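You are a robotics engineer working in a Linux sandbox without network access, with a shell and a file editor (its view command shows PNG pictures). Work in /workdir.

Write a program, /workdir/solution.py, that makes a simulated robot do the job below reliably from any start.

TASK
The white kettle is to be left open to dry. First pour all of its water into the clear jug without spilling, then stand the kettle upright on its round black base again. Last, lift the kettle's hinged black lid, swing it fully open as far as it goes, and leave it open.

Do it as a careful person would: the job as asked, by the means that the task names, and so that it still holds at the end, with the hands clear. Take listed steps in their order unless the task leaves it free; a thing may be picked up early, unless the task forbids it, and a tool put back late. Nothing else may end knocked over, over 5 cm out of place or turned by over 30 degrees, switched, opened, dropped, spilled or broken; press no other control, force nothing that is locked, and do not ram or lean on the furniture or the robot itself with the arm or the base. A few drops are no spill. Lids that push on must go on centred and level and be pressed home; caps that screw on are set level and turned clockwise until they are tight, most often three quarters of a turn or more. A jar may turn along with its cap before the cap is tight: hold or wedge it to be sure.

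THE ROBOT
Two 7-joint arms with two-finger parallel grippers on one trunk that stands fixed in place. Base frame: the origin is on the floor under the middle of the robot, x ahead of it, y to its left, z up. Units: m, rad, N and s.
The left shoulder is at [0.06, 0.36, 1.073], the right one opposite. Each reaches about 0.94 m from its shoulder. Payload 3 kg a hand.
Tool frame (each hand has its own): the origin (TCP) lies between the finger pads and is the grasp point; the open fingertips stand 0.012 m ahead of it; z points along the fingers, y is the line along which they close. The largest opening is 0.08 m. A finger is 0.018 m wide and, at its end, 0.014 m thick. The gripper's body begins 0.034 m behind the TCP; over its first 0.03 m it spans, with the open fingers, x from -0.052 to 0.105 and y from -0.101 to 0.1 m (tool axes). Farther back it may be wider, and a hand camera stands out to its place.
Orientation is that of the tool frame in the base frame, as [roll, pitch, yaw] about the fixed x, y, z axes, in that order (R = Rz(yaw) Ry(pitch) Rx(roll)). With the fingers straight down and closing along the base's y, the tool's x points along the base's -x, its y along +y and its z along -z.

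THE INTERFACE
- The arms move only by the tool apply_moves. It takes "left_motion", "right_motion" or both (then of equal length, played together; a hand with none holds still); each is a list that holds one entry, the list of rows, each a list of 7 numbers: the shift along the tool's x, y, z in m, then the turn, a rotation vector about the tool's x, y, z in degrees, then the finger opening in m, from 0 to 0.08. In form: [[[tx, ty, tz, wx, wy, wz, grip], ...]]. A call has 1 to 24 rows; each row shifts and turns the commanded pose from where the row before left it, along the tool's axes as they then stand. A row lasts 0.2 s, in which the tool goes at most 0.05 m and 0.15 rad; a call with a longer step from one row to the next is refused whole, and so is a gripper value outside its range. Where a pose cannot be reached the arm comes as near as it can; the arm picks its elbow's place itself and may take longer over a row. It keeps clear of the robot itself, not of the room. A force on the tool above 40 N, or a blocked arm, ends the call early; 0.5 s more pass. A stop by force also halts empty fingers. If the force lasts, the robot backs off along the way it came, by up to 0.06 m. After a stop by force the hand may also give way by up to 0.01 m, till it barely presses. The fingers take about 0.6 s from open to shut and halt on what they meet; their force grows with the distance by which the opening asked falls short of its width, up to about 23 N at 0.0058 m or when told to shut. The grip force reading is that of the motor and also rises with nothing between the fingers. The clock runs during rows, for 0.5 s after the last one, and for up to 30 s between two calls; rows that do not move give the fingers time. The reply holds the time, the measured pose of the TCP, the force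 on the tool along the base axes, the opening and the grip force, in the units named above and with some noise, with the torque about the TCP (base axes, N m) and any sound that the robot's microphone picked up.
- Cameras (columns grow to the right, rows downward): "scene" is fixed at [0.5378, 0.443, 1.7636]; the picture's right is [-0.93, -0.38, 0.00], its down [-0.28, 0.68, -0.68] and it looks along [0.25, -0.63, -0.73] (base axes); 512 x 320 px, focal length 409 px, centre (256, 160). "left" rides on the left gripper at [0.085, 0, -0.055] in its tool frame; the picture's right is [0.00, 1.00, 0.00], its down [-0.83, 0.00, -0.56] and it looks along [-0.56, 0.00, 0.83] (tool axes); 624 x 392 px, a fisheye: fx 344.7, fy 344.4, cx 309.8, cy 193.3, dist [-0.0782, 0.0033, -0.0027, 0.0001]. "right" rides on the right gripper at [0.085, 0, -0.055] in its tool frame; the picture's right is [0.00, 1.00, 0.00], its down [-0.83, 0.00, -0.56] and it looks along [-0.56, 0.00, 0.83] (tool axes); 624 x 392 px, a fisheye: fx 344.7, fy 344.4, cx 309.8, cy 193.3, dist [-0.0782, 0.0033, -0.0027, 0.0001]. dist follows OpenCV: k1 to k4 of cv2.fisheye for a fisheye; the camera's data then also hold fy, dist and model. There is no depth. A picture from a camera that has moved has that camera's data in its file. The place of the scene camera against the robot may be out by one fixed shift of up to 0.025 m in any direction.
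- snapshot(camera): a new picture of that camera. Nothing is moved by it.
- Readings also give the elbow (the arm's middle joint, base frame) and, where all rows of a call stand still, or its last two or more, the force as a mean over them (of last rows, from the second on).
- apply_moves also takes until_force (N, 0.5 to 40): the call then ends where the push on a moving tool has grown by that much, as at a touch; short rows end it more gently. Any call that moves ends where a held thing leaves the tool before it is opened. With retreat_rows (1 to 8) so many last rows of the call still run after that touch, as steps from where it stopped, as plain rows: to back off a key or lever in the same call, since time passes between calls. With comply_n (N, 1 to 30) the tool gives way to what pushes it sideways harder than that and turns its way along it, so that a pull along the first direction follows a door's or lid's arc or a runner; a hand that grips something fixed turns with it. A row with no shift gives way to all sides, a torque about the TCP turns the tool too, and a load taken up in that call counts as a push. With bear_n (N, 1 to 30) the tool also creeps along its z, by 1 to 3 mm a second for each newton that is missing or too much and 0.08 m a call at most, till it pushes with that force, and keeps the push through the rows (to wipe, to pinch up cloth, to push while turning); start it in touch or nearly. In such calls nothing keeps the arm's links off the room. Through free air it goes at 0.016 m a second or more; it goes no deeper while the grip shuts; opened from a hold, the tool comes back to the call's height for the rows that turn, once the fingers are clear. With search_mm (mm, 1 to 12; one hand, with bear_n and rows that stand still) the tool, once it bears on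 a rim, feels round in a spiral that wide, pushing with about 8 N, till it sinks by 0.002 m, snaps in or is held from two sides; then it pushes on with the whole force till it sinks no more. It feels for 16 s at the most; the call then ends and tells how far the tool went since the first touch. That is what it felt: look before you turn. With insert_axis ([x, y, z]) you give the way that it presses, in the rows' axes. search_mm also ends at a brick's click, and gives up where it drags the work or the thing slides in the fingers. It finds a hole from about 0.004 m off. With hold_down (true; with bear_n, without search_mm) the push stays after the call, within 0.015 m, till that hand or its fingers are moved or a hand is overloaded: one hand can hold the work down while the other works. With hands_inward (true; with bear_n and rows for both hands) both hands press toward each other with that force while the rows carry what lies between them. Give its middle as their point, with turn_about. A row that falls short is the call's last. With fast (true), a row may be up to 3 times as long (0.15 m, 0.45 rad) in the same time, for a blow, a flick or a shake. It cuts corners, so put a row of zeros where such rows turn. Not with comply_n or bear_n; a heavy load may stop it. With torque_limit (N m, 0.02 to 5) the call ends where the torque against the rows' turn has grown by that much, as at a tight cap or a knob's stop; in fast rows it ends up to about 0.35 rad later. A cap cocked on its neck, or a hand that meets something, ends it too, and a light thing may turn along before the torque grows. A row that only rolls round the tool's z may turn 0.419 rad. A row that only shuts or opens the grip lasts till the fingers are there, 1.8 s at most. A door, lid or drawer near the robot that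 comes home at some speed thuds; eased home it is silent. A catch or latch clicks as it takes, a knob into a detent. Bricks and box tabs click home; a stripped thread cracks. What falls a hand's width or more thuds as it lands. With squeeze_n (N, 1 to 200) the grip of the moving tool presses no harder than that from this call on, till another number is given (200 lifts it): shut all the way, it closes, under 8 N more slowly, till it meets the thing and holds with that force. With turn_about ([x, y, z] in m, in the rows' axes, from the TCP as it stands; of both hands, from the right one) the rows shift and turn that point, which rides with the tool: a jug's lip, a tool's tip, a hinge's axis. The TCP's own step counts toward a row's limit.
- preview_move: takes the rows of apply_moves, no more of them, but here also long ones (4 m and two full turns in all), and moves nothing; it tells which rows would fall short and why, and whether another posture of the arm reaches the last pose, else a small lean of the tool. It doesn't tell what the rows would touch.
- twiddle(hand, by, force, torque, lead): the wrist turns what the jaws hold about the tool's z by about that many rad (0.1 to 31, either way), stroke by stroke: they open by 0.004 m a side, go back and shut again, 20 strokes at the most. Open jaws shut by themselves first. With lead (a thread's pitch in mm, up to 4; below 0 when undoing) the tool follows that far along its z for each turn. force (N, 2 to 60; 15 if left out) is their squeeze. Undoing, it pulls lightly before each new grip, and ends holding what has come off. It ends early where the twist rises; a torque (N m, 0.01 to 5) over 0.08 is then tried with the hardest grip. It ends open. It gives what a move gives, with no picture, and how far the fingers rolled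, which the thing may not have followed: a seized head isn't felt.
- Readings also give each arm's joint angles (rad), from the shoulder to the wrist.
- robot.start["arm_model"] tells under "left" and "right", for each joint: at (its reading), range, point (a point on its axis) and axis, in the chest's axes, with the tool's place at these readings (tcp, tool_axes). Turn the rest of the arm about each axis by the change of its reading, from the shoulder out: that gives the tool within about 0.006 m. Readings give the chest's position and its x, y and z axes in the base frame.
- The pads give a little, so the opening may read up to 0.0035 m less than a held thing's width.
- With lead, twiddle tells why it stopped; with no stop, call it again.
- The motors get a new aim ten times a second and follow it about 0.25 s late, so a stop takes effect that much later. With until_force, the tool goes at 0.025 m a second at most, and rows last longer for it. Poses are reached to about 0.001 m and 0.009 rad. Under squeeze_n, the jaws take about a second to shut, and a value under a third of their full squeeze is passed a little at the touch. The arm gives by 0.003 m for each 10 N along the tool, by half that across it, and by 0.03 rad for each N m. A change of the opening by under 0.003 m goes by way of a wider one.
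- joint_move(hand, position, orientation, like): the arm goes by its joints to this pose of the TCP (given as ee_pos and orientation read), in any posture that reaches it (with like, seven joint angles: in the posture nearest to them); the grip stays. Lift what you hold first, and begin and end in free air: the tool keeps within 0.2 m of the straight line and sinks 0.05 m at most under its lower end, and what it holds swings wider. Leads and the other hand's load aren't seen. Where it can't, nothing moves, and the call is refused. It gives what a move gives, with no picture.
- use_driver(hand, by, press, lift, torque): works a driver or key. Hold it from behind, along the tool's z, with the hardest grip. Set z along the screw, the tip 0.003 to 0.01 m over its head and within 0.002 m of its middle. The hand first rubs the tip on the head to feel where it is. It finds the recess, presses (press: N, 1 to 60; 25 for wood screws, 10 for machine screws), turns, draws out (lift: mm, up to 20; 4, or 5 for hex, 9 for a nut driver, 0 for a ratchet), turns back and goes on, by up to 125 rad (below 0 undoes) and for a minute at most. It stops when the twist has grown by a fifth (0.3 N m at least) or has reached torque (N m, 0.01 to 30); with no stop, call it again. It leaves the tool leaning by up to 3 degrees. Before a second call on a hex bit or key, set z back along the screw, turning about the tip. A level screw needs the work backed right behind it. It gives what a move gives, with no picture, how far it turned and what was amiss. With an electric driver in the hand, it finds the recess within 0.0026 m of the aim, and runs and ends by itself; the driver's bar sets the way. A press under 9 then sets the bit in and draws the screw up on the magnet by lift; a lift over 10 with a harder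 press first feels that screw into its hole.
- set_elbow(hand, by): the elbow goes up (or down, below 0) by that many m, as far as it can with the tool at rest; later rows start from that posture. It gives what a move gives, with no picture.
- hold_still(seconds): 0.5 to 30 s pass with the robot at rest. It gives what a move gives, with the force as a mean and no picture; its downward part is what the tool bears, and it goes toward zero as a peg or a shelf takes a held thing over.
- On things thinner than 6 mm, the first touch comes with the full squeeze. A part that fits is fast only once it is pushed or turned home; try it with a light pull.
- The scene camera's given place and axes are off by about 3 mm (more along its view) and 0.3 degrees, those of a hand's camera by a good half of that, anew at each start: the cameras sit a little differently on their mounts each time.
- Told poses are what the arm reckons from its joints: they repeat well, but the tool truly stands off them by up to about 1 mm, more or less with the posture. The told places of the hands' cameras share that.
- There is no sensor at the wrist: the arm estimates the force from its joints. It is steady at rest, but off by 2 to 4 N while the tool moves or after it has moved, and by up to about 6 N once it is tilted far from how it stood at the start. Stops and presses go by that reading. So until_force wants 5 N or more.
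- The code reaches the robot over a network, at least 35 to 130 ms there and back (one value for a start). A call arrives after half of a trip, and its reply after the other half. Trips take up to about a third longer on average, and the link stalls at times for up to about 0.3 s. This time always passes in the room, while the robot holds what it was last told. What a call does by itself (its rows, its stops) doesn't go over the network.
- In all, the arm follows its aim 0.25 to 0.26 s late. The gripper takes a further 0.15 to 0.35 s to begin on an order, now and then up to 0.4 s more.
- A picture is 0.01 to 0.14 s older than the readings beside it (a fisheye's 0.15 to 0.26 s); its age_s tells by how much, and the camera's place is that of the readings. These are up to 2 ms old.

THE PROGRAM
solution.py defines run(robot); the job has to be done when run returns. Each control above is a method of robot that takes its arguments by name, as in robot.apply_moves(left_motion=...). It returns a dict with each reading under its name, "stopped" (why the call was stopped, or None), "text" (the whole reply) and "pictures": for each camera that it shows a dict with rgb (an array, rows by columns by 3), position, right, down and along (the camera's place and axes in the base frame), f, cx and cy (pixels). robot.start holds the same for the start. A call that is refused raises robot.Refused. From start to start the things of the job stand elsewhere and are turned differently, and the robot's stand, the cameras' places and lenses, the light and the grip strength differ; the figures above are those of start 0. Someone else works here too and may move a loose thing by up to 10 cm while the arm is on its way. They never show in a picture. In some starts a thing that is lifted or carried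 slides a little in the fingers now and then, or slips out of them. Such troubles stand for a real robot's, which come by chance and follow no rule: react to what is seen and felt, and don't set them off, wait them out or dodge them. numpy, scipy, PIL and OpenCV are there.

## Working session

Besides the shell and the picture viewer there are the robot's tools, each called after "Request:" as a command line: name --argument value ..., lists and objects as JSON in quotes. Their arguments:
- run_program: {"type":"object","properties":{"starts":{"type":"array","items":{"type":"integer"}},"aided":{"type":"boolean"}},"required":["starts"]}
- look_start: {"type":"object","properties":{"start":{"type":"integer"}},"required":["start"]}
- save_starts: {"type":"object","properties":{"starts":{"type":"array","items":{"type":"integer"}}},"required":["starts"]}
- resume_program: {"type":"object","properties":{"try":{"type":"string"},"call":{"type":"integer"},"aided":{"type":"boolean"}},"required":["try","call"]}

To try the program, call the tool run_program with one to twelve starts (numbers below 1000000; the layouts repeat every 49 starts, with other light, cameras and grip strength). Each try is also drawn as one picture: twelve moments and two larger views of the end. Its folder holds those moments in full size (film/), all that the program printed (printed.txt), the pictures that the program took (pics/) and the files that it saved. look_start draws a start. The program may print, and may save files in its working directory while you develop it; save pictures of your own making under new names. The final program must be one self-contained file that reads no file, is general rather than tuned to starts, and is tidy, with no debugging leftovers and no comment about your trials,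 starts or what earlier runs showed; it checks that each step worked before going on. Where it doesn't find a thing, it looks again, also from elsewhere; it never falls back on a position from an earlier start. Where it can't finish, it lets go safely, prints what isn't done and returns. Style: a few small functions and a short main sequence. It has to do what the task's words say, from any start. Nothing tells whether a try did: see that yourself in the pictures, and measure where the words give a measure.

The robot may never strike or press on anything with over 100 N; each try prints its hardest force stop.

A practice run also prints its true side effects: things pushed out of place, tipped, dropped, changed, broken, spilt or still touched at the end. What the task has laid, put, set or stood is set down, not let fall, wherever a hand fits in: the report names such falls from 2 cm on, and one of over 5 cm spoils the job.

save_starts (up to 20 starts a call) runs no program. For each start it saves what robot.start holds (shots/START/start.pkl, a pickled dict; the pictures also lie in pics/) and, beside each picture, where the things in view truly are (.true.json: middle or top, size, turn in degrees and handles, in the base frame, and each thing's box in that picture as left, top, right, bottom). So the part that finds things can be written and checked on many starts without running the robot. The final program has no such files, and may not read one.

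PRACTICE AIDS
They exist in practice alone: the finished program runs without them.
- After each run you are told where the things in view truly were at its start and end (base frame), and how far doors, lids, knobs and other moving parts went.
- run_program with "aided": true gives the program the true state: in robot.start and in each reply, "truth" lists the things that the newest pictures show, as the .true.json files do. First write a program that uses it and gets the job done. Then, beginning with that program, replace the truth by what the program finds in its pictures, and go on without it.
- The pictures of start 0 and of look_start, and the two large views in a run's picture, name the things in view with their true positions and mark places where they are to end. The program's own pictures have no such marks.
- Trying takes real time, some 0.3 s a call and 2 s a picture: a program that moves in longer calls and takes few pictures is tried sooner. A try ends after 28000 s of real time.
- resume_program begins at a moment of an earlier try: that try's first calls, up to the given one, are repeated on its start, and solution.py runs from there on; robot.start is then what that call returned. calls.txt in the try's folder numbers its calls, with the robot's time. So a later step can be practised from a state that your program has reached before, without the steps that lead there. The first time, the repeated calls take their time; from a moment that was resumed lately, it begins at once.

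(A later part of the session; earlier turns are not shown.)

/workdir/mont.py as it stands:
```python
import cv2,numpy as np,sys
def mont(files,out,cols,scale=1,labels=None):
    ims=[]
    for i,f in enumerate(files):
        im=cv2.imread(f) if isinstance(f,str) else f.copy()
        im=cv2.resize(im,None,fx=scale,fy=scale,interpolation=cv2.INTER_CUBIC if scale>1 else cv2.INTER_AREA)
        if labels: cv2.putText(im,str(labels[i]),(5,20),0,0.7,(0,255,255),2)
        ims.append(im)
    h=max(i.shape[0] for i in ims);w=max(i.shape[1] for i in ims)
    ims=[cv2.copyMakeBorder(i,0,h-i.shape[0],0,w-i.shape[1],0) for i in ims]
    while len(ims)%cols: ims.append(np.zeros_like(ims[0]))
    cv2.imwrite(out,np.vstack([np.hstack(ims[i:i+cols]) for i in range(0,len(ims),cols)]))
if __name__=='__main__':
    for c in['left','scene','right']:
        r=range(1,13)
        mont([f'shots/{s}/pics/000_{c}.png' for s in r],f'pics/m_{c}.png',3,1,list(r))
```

View /workdir/pics/m_left.png

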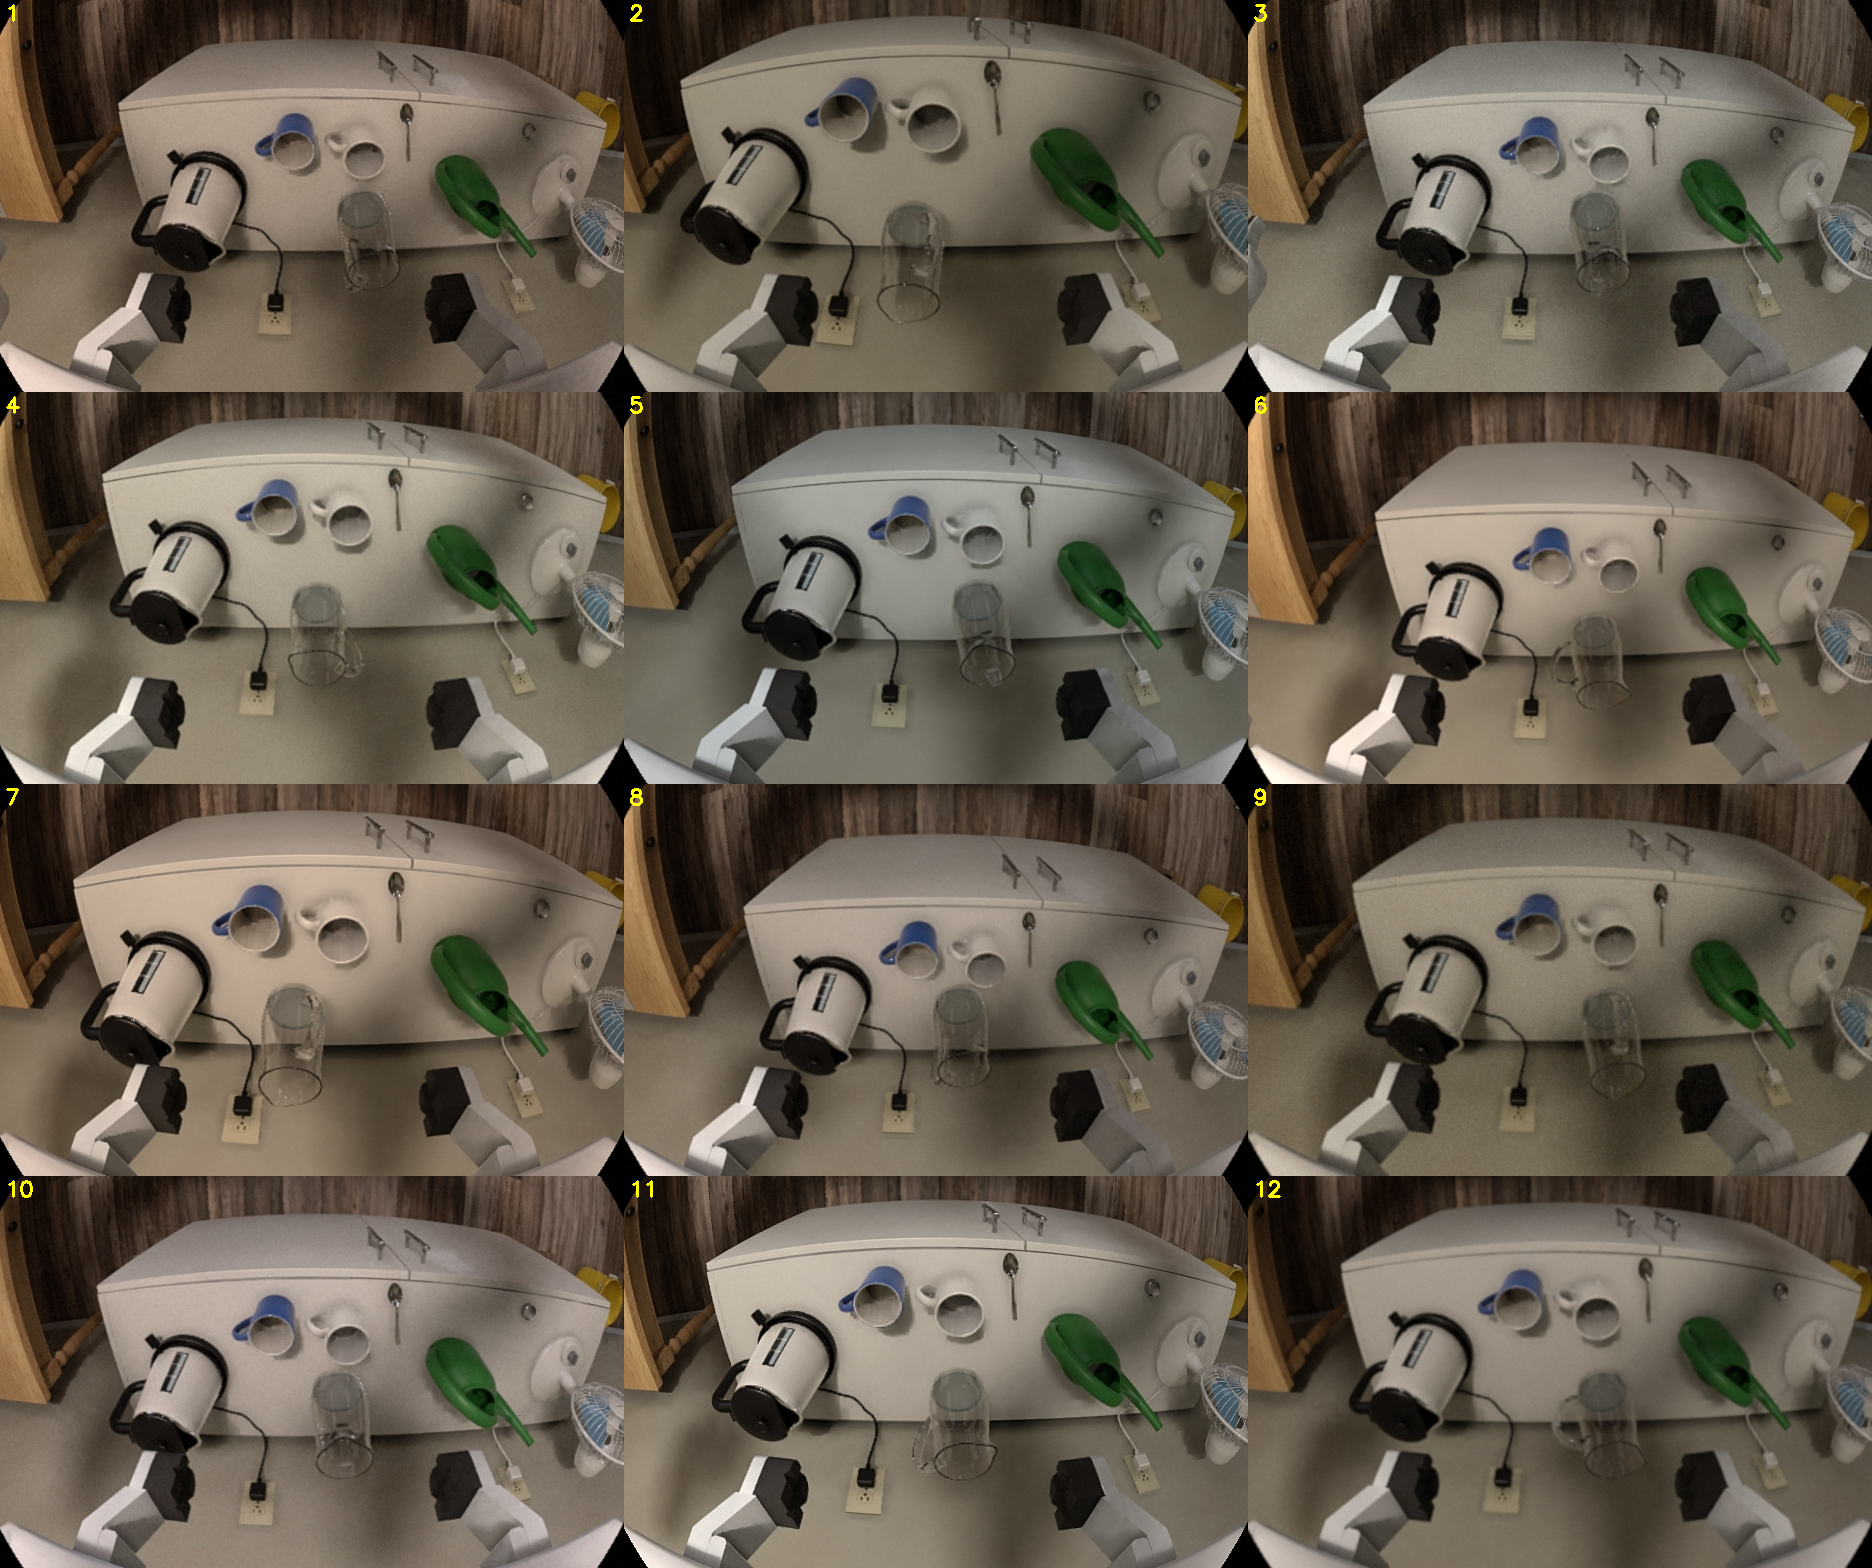

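View /workdir/pics/m_scene.png

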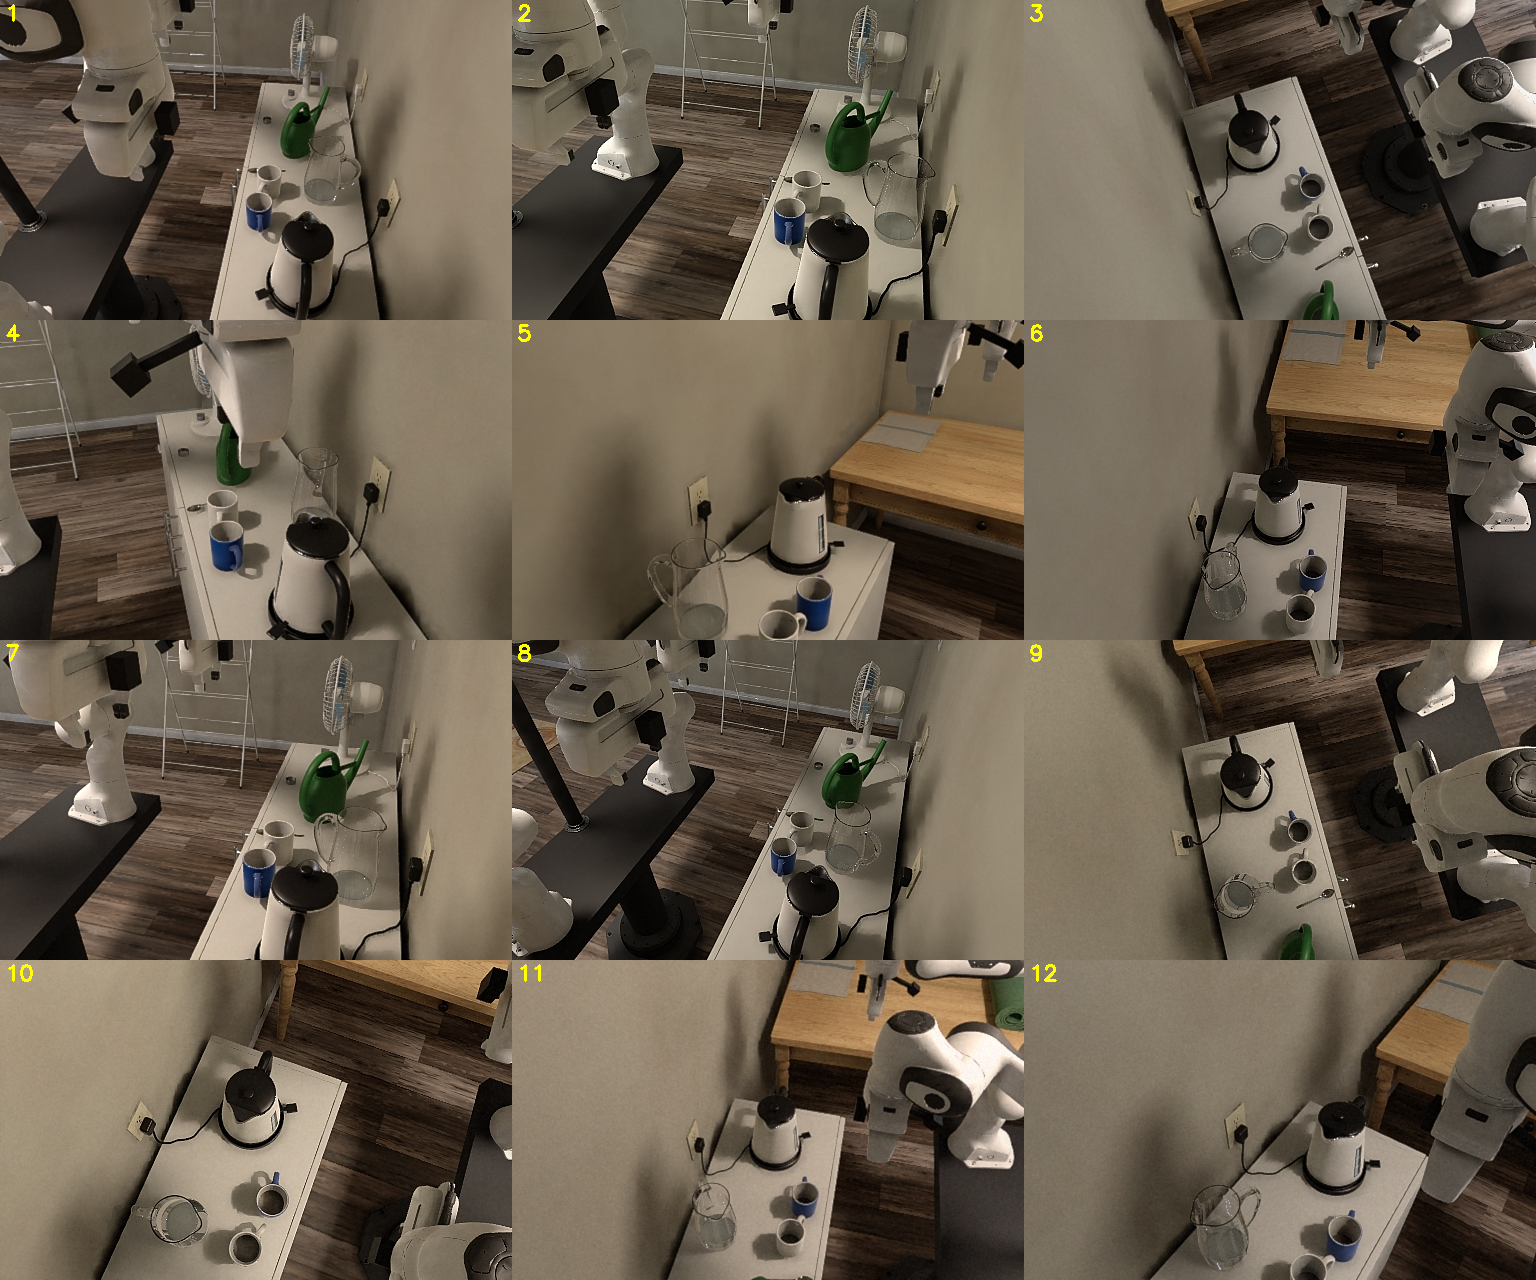

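```bash
mkdir -p /workdir/dev && cd /workdir && cat > dev/lib.py <<'E'
import numpy as np, pickle
from scipy.spatial.transform import Rotation as Rot

def unit(v):
    v=np.asarray(v,float); return v/np.linalg.norm(v)
def frame(z,xh):
    z=unit(z); x=np.asarray(xh,float); x=unit(x-z*(x@z)); return np.column_stack([x,np.cross(z,x),z])
def rot(axis,deg): return Rot.from_rotvec(unit(axis)*np.radians(deg)).as_matrix()
CAM_P=np.array([0.085,0,-0.055]); CAM_R=np.column_stack([[0,1,0],unit([-0.8275,0,-0.5615]),unit([-0.5615,0,0.8275])])
def view_pose(eye,target,xh):
    a=unit(np.asarray(target,float)-eye); d=-np.asarray(xh,float); d=unit(d-a*(d@a))
    R=np.column_stack([np.cross(d,a),d,a])@CAM_R.T
    return np.asarray(eye,float)-R@CAM_P,R
class Bot:
    def __init__(s,robot):
        s.r=robot; s.last=robot.start; s.grip={h:0.08 if robot.start[h+'_gripper_width']>0.07 else 0.0 for h in('left','right')}; s.n=0; s.log=[]
    def pose(s,h):
        return np.array(s.last[h+'_ee_pos']),Rot.from_euler('xyz',s.last[h+'_orientation']).as_matrix()
    def show(s,h,tag=''):
        L=s.last
        print(tag,'t',L['time'],'p',L[h+'_ee_pos'],'o',L[h+'_orientation'],'F',L[h+'_wrist_force'],'T',L[h+'_wrist_torque'],'w',L[h+'_gripper_width'],L[h+'_finger_force'],'q',L[h+'_joint angles'],'stop',L['stopped'])
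    def rows(s,h,poses,step=0.04,turn=0.13):
        p,R=s.pose(h); out=[]
        for p1,R1 in poses:
            rv=Rot.from_matrix(R.T@R1).as_rotvec()
            n=max(1,int(np.ceil(max(np.linalg.norm(p1-p)/step,np.linalg.norm(rv)/turn))))
            dR=Rot.from_rotvec(rv/n).as_matrix(); d=(p1-p)/n
            for i in range(n):
                out.append([*map(float,R.T@d),*map(float,np.degrees(rv/n)),s.grip[h]]); R=R@dR
            p=np.array(p1,float)
        return out
    def play(s,h,rows,**kw):
        for i in range(0,len(rows),24):
            s.last=s.r.apply_moves(**{h+'_motion':[rows[i:i+24]]},**kw)
            if s.last['stopped']: print('STOP',s.last['stopped']); break
        return s.last
    def go(s,h,p,R=None,step=0.04,turn=0.13,**kw):
        if R is None: R=s.pose(h)[1]
        s.play(h,s.rows(h,[(np.array(p,float),R)],step,turn),**kw)
        p1,R1=s.pose(h); e=np.linalg.norm(p1-p); a=np.degrees(Rot.from_matrix(R1.T@R).magnitude())
        if e>0.003 or a>1.5: print('  off by',np.round(p1-p,4),round(a,1))
        return s.last
    def fingers(s,h,w,n=1,**kw):
        s.grip[h]=w; return s.play(h,[[0,0,0,0,0,0,w]]*n,**kw)
    def snap(s,cam,name=None):
        r=s.r.snapshot(camera=cam); P=r['pictures'][cam]
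        rec=dict(P); rec['truth']=r.get('truth'); rec['read']={k:v for k,v in s.last.items() if k not in('pictures','arm_model','truth')}
        pickle.dump(rec,open(f'v_{name or s.n}.pkl','wb')); s.n+=1
        return P
def truth(r,name):
    for t in r['truth']:
        if t['name']==name: return t
E
cat > dev/e1.py <<'E'
def run(robot):
    b=Bot(robot)
    print(robot.start['truth'])
    k=truth(robot.start,'kettle'); j=truth(robot.start,'water jug')
    K=np.array([k['centre'][0],k['centre'][1]+0.0315,0.8]); J=np.array([*j['centre'][:2],0.8])
    b.go('left',[0.41,0.3,1.37])
    print(b.last['text']); print(b.last.keys(), b.last['pictures'].keys())
    views=[(K+[-0.12,0,0.45],K+[0,0,0.2],[-1,0,0]),
           (K+[-0.02,-0.03,0.42],K+[0,-0.03,0.2],[-1,0,0]),
           (K+[-0.22,-0.03,0.32],K+[0,-0.03,0.12],[-1,0,0]),
           (K+[-0.30,-0.04,0.16],K+[0,-0.04,0.12],[0,0,-1]),
           (K+[-0.22,-0.22,0.28],K+[0,-0.06,0.12],[-1,-1,0]),
           (K+[-0.05,-0.28,0.32],K+[0,-0.06,0.14],[0,-1,0]),
           (K+[-0.15,0.12,0.38],K+[0,0.03,0.2],[-1,0,0]),
           ]
    for i,(e,t,x) in enumerate(views):
        p,R=view_pose(e,t,x)
        b.go('right',p,R); b.show('right',i); b.snap('right',f'k{i}')
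        if i==0: print(robot.snapshot(camera='scene')['text'])
    b.go('right',[0.46,-0.34,1.37],frame([0,0,-1],[-1,0,0]))
    for i,(e,t,x) in enumerate([(J+[-0.15,0,0.45],J+[0,0,0.2],[-1,0,0]),(J+[-0.25,0.1,0.35],J+[0,0,0.15],[-1,0,0]),(J+[-0.25,-0.1,0.35],J+[0,0,0.15],[-1,0,0]),(J+[-0.08,0,0.42],J+[0,0,0.15],[-1,0,0])]):
        p,R=view_pose(e,t,x)
        b.go('left',p,R); b.show('left',i); b.snap('left',f'j{i}')
E
cat dev/lib.py dev/e1.py > solution.py
```

```text
(no output)
```

Request:
run_program --starts '[1]' --aided true

```text
start 1: the program ran to its end; ended at 34 s after 25 calls; force stops 0; side effects: kettle lid was not taken as far as it goes; picture: runs/004_start1/film.png
truly, at the start (base frame, m): kettle middle [0.73, -0.184, 0.914], turned -90.0 degrees; water jug middle [0.813, 0.188, 0.905], turned -20.0 degrees; kettle lid middle [0.73, -0.156, 1.015], turned to -0.0 degrees (shut 0.0, open 82.0)
truly, at the end (base frame, m): kettle middle [0.73, -0.184, 0.914], turned -90.0 degrees; water jug middle [0.813, 0.188, 0.905], turned -20.0 degrees; kettle lid middle [0.73, -0.156, 1.015], turned to -0.0 degrees (shut 0.0, open 82.0); kettle base plug middle [0.932, 0.0, 0.97], turned -90.0 degrees; mug middle [0.61, 0.16, 0.847], turned -110.0 degrees; mug middle [0.6, 0.03, 0.847], turned -80.0 degrees; watering can middle [0.73, 0.47, 0.907], turned -120.0 degrees; kettle base cord middle [0.887, -0.041, 0.833]; teaspoon middle [0.6, 0.28, 0.807], turned -170.0 degrees
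truly, parts that move: kettle lid turns from 0 (shut) to 82 (open) degrees: -0 at the start, -0 to -0 on the way, -0 at the end; kettle switch turns from 0 (shut) to 14 (open) degrees: 0 at the start, 0 to 0 on the way, 0 at the end
opped', 'text', 'time', 'left_ee_pos', 'left_orientation', 'left_wrist_force', 'left_wrist_torque', 'left_gripper_width', 'left_finger_force', 'left_joint angles', 'left_elbow', 'right_ee_pos', 'right_orientation', 'right_wrist_force', 'right_wrist_torque', 'right_gripper_width', 'right_finger_force', 'right_joint angles', 'right_elbow', "left joints allow a turn about the tool's z of", 'chest position', 'chest axes', 'truth', 'pictures']) dict_keys([])
0 t 4.8 p [0.6851, -0.1528, 1.183] o [3.141, -0.15, -3.136] F [-0.5, -0.1, -1.2] T [-0.09, -0.02, 0.29] w 0.08 0.1 q [0.197, 0.475, 0.161, 1.098, -0.024, 1.716, 0.339] stop None
taken
  off by [-0.0475  0.0198  0.0338] 13.4
1 t 6.4 p [0.7102, -0.1627, 1.1645] o [-3.14, -0.271, 3.14] F [-2.6, -0.8, -1.4] T [0.02, -0.24, 0.22] w 0.08 0.1 q [0.234, 0.883, 0.124, 0.436, -0.012, 2.084, 0.321] stop None
2 t 8.7 p [0.6045, -0.1833, 1.0868] o [3.136, 0.236, -3.14] F [-2.1, 0.8, 0.0] T [-0.16, -0.26, 0.12] w 0.08 0.0 q [0.187, -0.047, 0.141, 2.15, -0.086, 0.817, 0.379] stop None
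3 t 12.0 p [0.5295, -0.1919, 0.987] o [-3.14, 0.841, -3.14] F [-1.5, 0.6, -0.3] T [-0.12, -0.04, -0.01] w 0.08 0.0 q [-1.068, -0.515, 1.408, 2.779, -0.349, -0.361, 0.908] stop None
4 t 14.7 p [0.5824, -0.3044, 1.0656] o [-2.861, 0.403, -2.238] F [-2.3, 0.4, 1.5] T [0.12, 0.04, -0.07] w 0.08 0.1 q [0.735, -0.284, -0.653, 2.517, -0.199, 0.379, -0.62] stop None
5 t 17.5 p [0.6874, -0.337, 1.0904] o [-2.86, 0.262, -1.505] F [-1.8, 0.1, 0.9] T [-0.06, -0.06, 0.06] w 0.08 0.1 q [0.965, 0.195, -1.037, 1.957, 0.586, 0.901, -1.97] stop None
6 t 21.0 p [0.6673, -0.055, 1.1339] o [-2.676, 0.044, -3.12] F [0.0, -0.7, -1.6] T [0.05, 0.05, 0.19] w 0.08 0.0 q [1.227, 0.846, -1.143, 1.107, 0.286, 1.662, 0.239] stop None
0 t 26.9 p [0.7455, 0.1886, 1.1904] o [3.14, -0.053, -3.142] F [-3.1, -0.7, 0.3] T [0.24, -0.25, -0.12] w 0.08 0.0 q [0.309, 0.656, -0.133, 0.796, 0.091, 1.745, 0.215] stop None
1 t 28.8 p [0.6577, 0.2736, 1.1207] o [-2.663, 0.222, -3.025] F [-2.2, -0.6, 2.6] T [0.19, -0.22, 0.12] w 0.08 0.0 q [0.185, 0.003, -0.136, 2.035, 0.574, 0.89, -0.209] stop None
2 t 31.9 p [0.6588, 0.1031, 1.1201] o [2.661, 0.213, 3.03] F [-3.6, -1.6, 0.5] T [0.26, -0.49, -0.21] w 0.08 0.1 q [0.585, 0.302, -0.044, 1.588, -0.527, 1.314, 0.635] stop None
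  off by [-0.0485 -0.0299 -0.0071] 14.2
3 t 33.8 p [0.7488, 0.1581, 1.1347] o [2.988, -0.118, 3.124] F [-3.7, 0.7, 1.9] T [-0.07, -0.27, -0.14] w 0.08 0.0 q [0.339, 0.92, -0.058, 0.466, -0.073, 1.913, 0.255] stop None
```

```bash
cd /workdir; ls -R runs/004_start1; cat runs/004_start1/printed.txt | head -30; cat runs/004_start1/calls.txt | head -30; python3 -c "
from mont import mont
import pickle,glob
fs=sorted(glob.glob('runs/004_start1/**/v_*.pkl',recursive=True))
ims=[pickle.load(open(f,'rb'))['rgb'][::-1,::-1,::-1].copy() for f in fs]
mont(ims,'pics/a.png',3,1,[f[-6:-4] for f in fs])
"
```

```text
runs/004_start1:
calls.txt
film
film.png
pics
printed.txt
solution.py
v_j0.pkl
v_j1.pkl
v_j2.pkl
v_j3.pkl
v_k0.pkl
v_k1.pkl
v_k2.pkl
v_k3.pkl
v_k4.pkl
v_k5.pkl
v_k6.pkl

runs/004_start1/film:
00_0s.png
01_5s.png
02_5s.png
03_12s.png
04_12s.png
05_18s.png
06_18s.png
07_24s.png
08_24s.png
09_32s.png
10_32s.png
11_34s.png

runs/004_start1/pics:
000_left.json
000_left.png
000_right.json
000_right.png
000_scene.json
000_scene.png
003_right.json
003_right.png
004_scene.json
004_scene.png
006_right.json
006_right.png
008_right.json
008_right.png
011_right.json
011_right.png
013_right.json
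013_right.png
016_right.json
016_right.png
018_right.json
018_right.png
022_left.json
022_left.png
024_left.json
024_left.png
027_left.json
027_left.png
029_left.json
029_left.png
[{'name': 'kettle', 'centre': [0.73, -0.184, 0.914], 'size': [0.219, 0.156, 0.196], 'yaw': -90.0, 'tilt': 0, 'foot_top_z': [0.816, 1.012], 'handles': [[0.73, -0.277, 0.929]]}, {'name': 'water jug', 'centre': [0.813, 0.188, 0.905], 'size': [0.175, 0.119, 0.21], 'yaw': -20.0, 'tilt': 0, 'foot_top_z': [0.8, 1.01], 'handles': [[0.889, 0.161, 0.934]]}, {'name': 'kettle lid', 'centre': [0.73, -0.156, 1.015], 'handles': [[0.73, -0.139, 1.038]], 'moves': 'turns', 'axis': [1.0, 0.0, 0.0], 'pivot': [0.73, -0.214, 1.015], 'now': -0.0, 'shut_open': [0.0, 82.0]}]
time: 1.8
left_ee_pos: [0.4091, 0.3003, 1.3697]
left_orientation: [-3.14, 0.0, 3.14]
left_wrist_force: [-2.4, -0.3, 0.8]
left_wrist_torque: [-0.03, -0.45, 0.04]
left_gripper_width: 0.08
left_finger_force: 0.1
left_joint angles: [0.379, -0.508, -0.133, 1.787, -0.065, 1.857, 0.243]
left_elbow: [-0.0121, 0.3999, 1.389]
right_ee_pos: [0.4571, -0.2459, 1.3205]
right_orientation: [-3.141, 0.0, 3.14]
right_wrist_force: [-1.0, 0.0, -1.6]
right_wrist_torque: [-0.09, 0.01, 0.23]
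right_gripper_width: 0.08
right_finger_force: 0.1
right_joint angles: [0.138, -0.396, 0.105, 1.836, 0.04, 1.7, 0.241]
right_elbow: [0.0129, -0.358, 1.3958]
left joints allow a turn about the tool's z of: [5.236, -2.094]
chest position: [-0.0001, -0.0004, 1.0728]
chest axes: [[1.0, 0.0001, 0.0], [-0.0001, 1.0, 0.0002], [0.0, -0.0002, 1.0]]
dict_keys(['stopped', 'text', 'time', 'left_ee_pos', 'left_orientation', 'left_wrist_force', 'left_wrist_torque', 'left_gripper_width', 'left_finger_force', 'left_joint angles', 'left_elbow', 'right_ee_pos', 'right_orientation', 'right_wrist_force', 'right_wrist_torque', 'right_gripper_width', 'right_finger_force', 'right_joint angles', 'right_elbow', "left joints allow a turn about the tool's z of", 'chest position', 'chest axes', 'truth', 'pictures']) dict_keys([])
0 t 4.8 p [0.6851, -0.1528, 1.183] o [3.141, -0.15, -3.136] F [-0.5, -0.1, -1.2] T [-0.09, -0.02, 0.29] w 0.08 0.1 q [0.197, 0.475, 0.161, 1.098, -0.024, 1.716, 0.339] stop None
taken
  off by [-0.0475  0.0198  0.0338] 13.4
1 t 6.4 p [0.7102, -0.1627, 1.1645] o [-3.14, -0.271, 3.14] F [-2.6, -0.8, -1.4] T [0.02, -0.24, 0.22] w 0.08 0.1 q [0.234, 0.883, 0.124, 0.436, -0.012, 2.084, 0.321] stop None
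2 t 8.7 p [0.6045, -0.1833, 1.0868] o [3.136, 0.236, -3.14] F [-2.1, 0.8, 0.0] T [-0.16, -0.26, 0.12] w 0.08 0.0 q [0.187, -0.047, 0.141, 2.15, -0.086, 0.817, 0.379] stop None
3 t 12.0 p [0.5295, -0.1919, 0.987] o [-3.14, 0.841, -3.14] F [-1.5, 0.6, -0.3] T [-0.12, -0.04, -0.01] w 0.08 0.0 q [-1.068, -0.515, 1.408, 2.779, -0.349, -0.361, 0.908] stop None
4 t 14.7 p [0.5824, -0.3044, 1.0656] o [-2.861, 0.403, -2.238] F [-2.3, 0.4, 1.5] T [0.12, 0.04, -0.07] w 0.08 0.1 q [0.735, -0.284, -0.653, 2.517, -0.199, 0.379, -0.62] stop None
5 t 17.5 p [0.6874, -0.337, 1.0904] o [-2.86, 0.262, -1.505] F [-1.8, 0.1, 0.9] T [-0.06, -0.06, 0.06] w 0.08 0.1 q [0.965, 0.195, -1.037, 1.957, 0.586, 0.901, -1.97] stop None
1 1.8 s apply_moves
2 4.8 s apply_moves
3 4.9 s snapshot
4 5.1 s snapshot
5 6.4 s apply_moves
6 6.6 s snapshot
7 8.7 s apply_moves
8 8.8 s snapshot
9 12.0 s apply_moves
10 12.2 s snapshot
11 14.7 s apply_moves
12 14.9 s snapshot
13 17.5 s apply_moves
14 17.6 s snapshot
15 21.0 s apply_moves
16 21.1 s snapshot
17 24.1 s apply_moves
18 26.9 s apply_moves
19 27.0 s snapshot
20 28.8 s apply_moves
21 28.9 s snapshot
22 31.9 s apply_moves
23 32.0 s snapshot
24 33.8 s apply_moves
25 33.9 s snapshot
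```

View /workdir/pics/a.png

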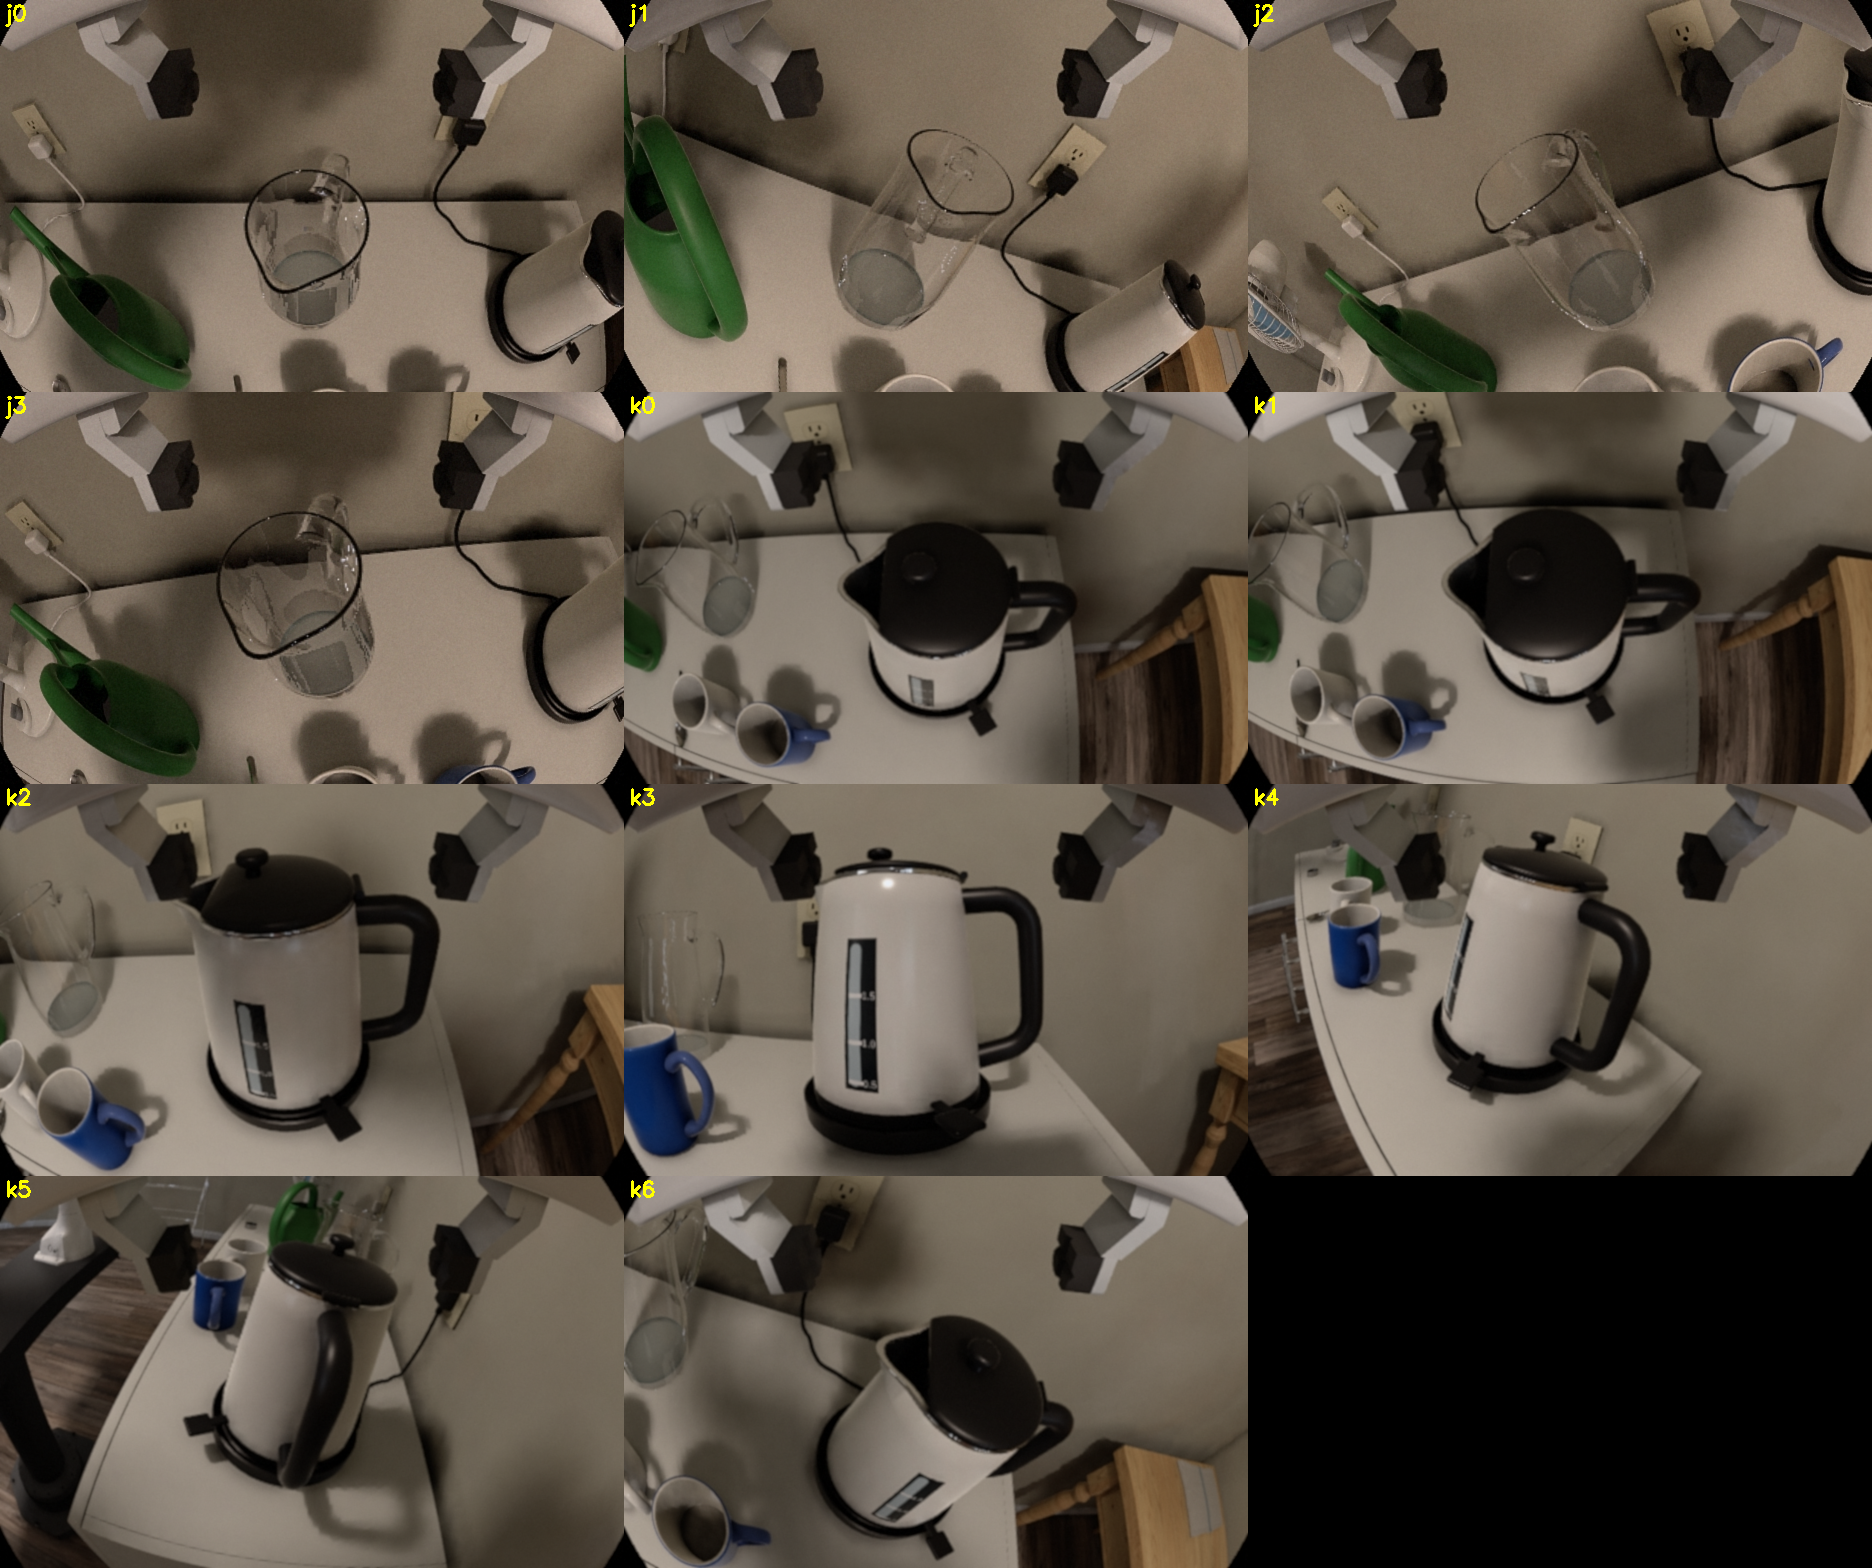

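```bash
cd /workdir; cat > geo.py <<'E'
import numpy as np,cv2,pickle
def project(c,P):
    d=np.asarray(P,float)-c['position']; x,y,z=d@c['right'],d@c['down'],d@c['along']
    if c.get('model')=='fisheye':
        r=np.hypot(x,y)+1e-12; t=np.arctan2(r,z); k=c['dist']; t2=t*t
        s=t*(1+t2*(k[0]+t2*(k[1]+t2*(k[2]+t2*k[3]))))/r
    else: s=1/z
    return np.stack([c['cx']+c['f']*x*s,c['cy']+c.get('fy',c['f'])*y*s],-1)
def ray(c,uv):
    uv=np.asarray(uv,float); x=(uv[...,0]-c['cx'])/c['f']; y=(uv[...,1]-c['cy'])/c.get('fy',c['f'])
    if c.get('model')=='fisheye':
        rd=np.hypot(x,y)+1e-12; t=rd.copy(); k=c['dist']
        for _ in range(20):
            t2=t*t; t=rd/(1+t2*(k[0]+t2*(k[1]+t2*(k[2]+t2*k[3]))))
        x,y,z=x/rd*np.sin(t),y/rd*np.sin(t),np.cos(t)
    else: z=np.ones_like(x)
    d=x[...,None]*c['right']+y[...,None]*c['down']+z[...,None]*c['along']
    return d/np.linalg.norm(d,axis=-1,keepdims=True)
def rect(c,o,eu,ev,ur,vr,res=0.0003,grid=0.01,gamma=0.6):
    u=np.arange(ur[0],ur[1],res); v=np.arange(vr[1],vr[0],-res)
    U,V=np.meshgrid(u,v); P=np.array(o)+U[...,None]*np.array(eu)+V[...,None]*np.array(ev)
    m=project(c,P).astype(np.float32)
    im=cv2.remap(c['rgb'][...,::-1].copy(),m[...,0],m[...,1],cv2.INTER_CUBIC)
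    im=(255*(im/255.)**gamma).astype(np.uint8)
    if grid:
        ov=im.copy()
        for g in np.arange(np.ceil(ur[0]/grid),ur[1]/grid):
            x=int(round((g*grid-ur[0])/res)); cv2.line(ov,(x,0),(x,len(v)),(0,255,255) if g%5==0 else (255,255,0),1)
            if g%2==0: cv2.putText(im,str(int(round(g*grid*1000))),(x+2,12),0,0.4,(0,0,255),1);cv2.putText(ov,str(int(round(g*grid*1000))),(x+2,12),0,0.4,(0,0,255),1)
        for g in np.arange(np.ceil(vr[0]/grid),vr[1]/grid):
            y=int(round((vr[1]-g*grid)/res)); cv2.line(ov,(0,y),(len(u),y),(0,255,255) if g%5==0 else (255,255,0),1)
            if g%2==0: cv2.putText(im,str(int(round(g*grid*1000))),(2,y-2),0,0.4,(0,0,255),1);cv2.putText(ov,str(int(round(g*grid*1000))),(2,y-2),0,0.4,(0,0,255),1)
        im=cv2.addWeighted(im,0.75,ov,0.25,0)
    return im
def load(f): return pickle.load(open(f,'rb'))
E
python3 -c "
from geo import *
from mont import mont
d='runs/004_start1/'
K=np.array([0.73,-0.152,0.8])
mont([rect(load(d+f'v_k{i}.pkl'),K,[0,-1,0],[0,0,1],(-0.11,0.16),(-0.02,0.27)) for i in (3,2)],'pics/a.png',2)
mont([rect(load(d+f'v_k{i}.pkl'),K+[0,0,0.212],[0,-1,0],[1,0,0],(-0.11,0.16),(-0.09,0.09)) for i in (0,1,2,6)],'pics/b.png',2)
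for s in range(12):
    st=load(f'shots/{s}/start.pkl'); print(s,st['left_ee_pos'],st['right_ee_pos'],st['chest position'],st['pictures']['left']['f'],st['arm_model']['right']['point'][0])
"
```

```text
0 [0.4083, 0.0384, 1.3721] [0.4595, -0.3445, 1.3726] [0.0001, 0.0001, 1.073] 344.7 [0.06, -0.36, 0.0]
1 [0.4034, 0.0755, 1.3824] [0.4571, -0.2457, 1.3205] [-0.0001, -0.0002, 1.0728] 344.7 [0.06, -0.36, 0.0]
2 [0.5557, 0.2293, 1.2899] [0.4347, -0.2892, 1.2955] [-0.0001, -0.0002, 1.0731] 344.7 [0.06, -0.36, 0.0]
3 [0.4018, 0.0831, 1.3746] [0.4566, -0.2493, 1.2823] [0.0, 0.0001, 1.0731] 344.7 [0.06, -0.36, 0.0]
4 [0.4597, 0.154, 1.3817] [0.5333, -0.2909, 1.3528] [-0.0001, -0.0001, 1.073] 344.7 [0.06, -0.36, 0.0]
5 [0.4764, 0.0938, 1.3646] [0.4195, -0.2435, 1.342] [0.0002, 0.0002, 1.073] 344.7 [0.06, -0.36, 0.0]
6 [0.405, 0.0637, 1.3823] [0.5619, -0.3452, 1.3558] [0.0002, -0.0, 1.0731] 344.7 [0.06, -0.36, 0.0]
7 [0.5148, 0.1254, 1.2847] [0.5367, -0.2992, 1.3519] [0.0001, 0.0001, 1.0729] 344.7 [0.06, -0.36, 0.0]
8 [0.4032, 0.0772, 1.3762] [0.494, -0.2562, 1.3762] [0.0001, 0.0001, 1.073] 344.7 [0.06, -0.36, 0.0]
9 [0.4786, 0.0818, 1.3357] [0.5518, -0.3017, 1.3133] [-0.0001, -0.0001, 1.073] 344.7 [0.06, -0.36, 0.0]
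10 [0.4566, 0.1641, 1.3389] [0.419, -0.245, 1.3579] [-0.0002, 0.0001, 1.0729] 344.7 [0.06, -0.36, 0.0]
11 [0.4664, 0.1333, 1.3351] [0.5005, -0.3425, 1.2968] [0.0001, -0.0001, 1.073] 344.7 [0.06, -0.36, 0.0]
```

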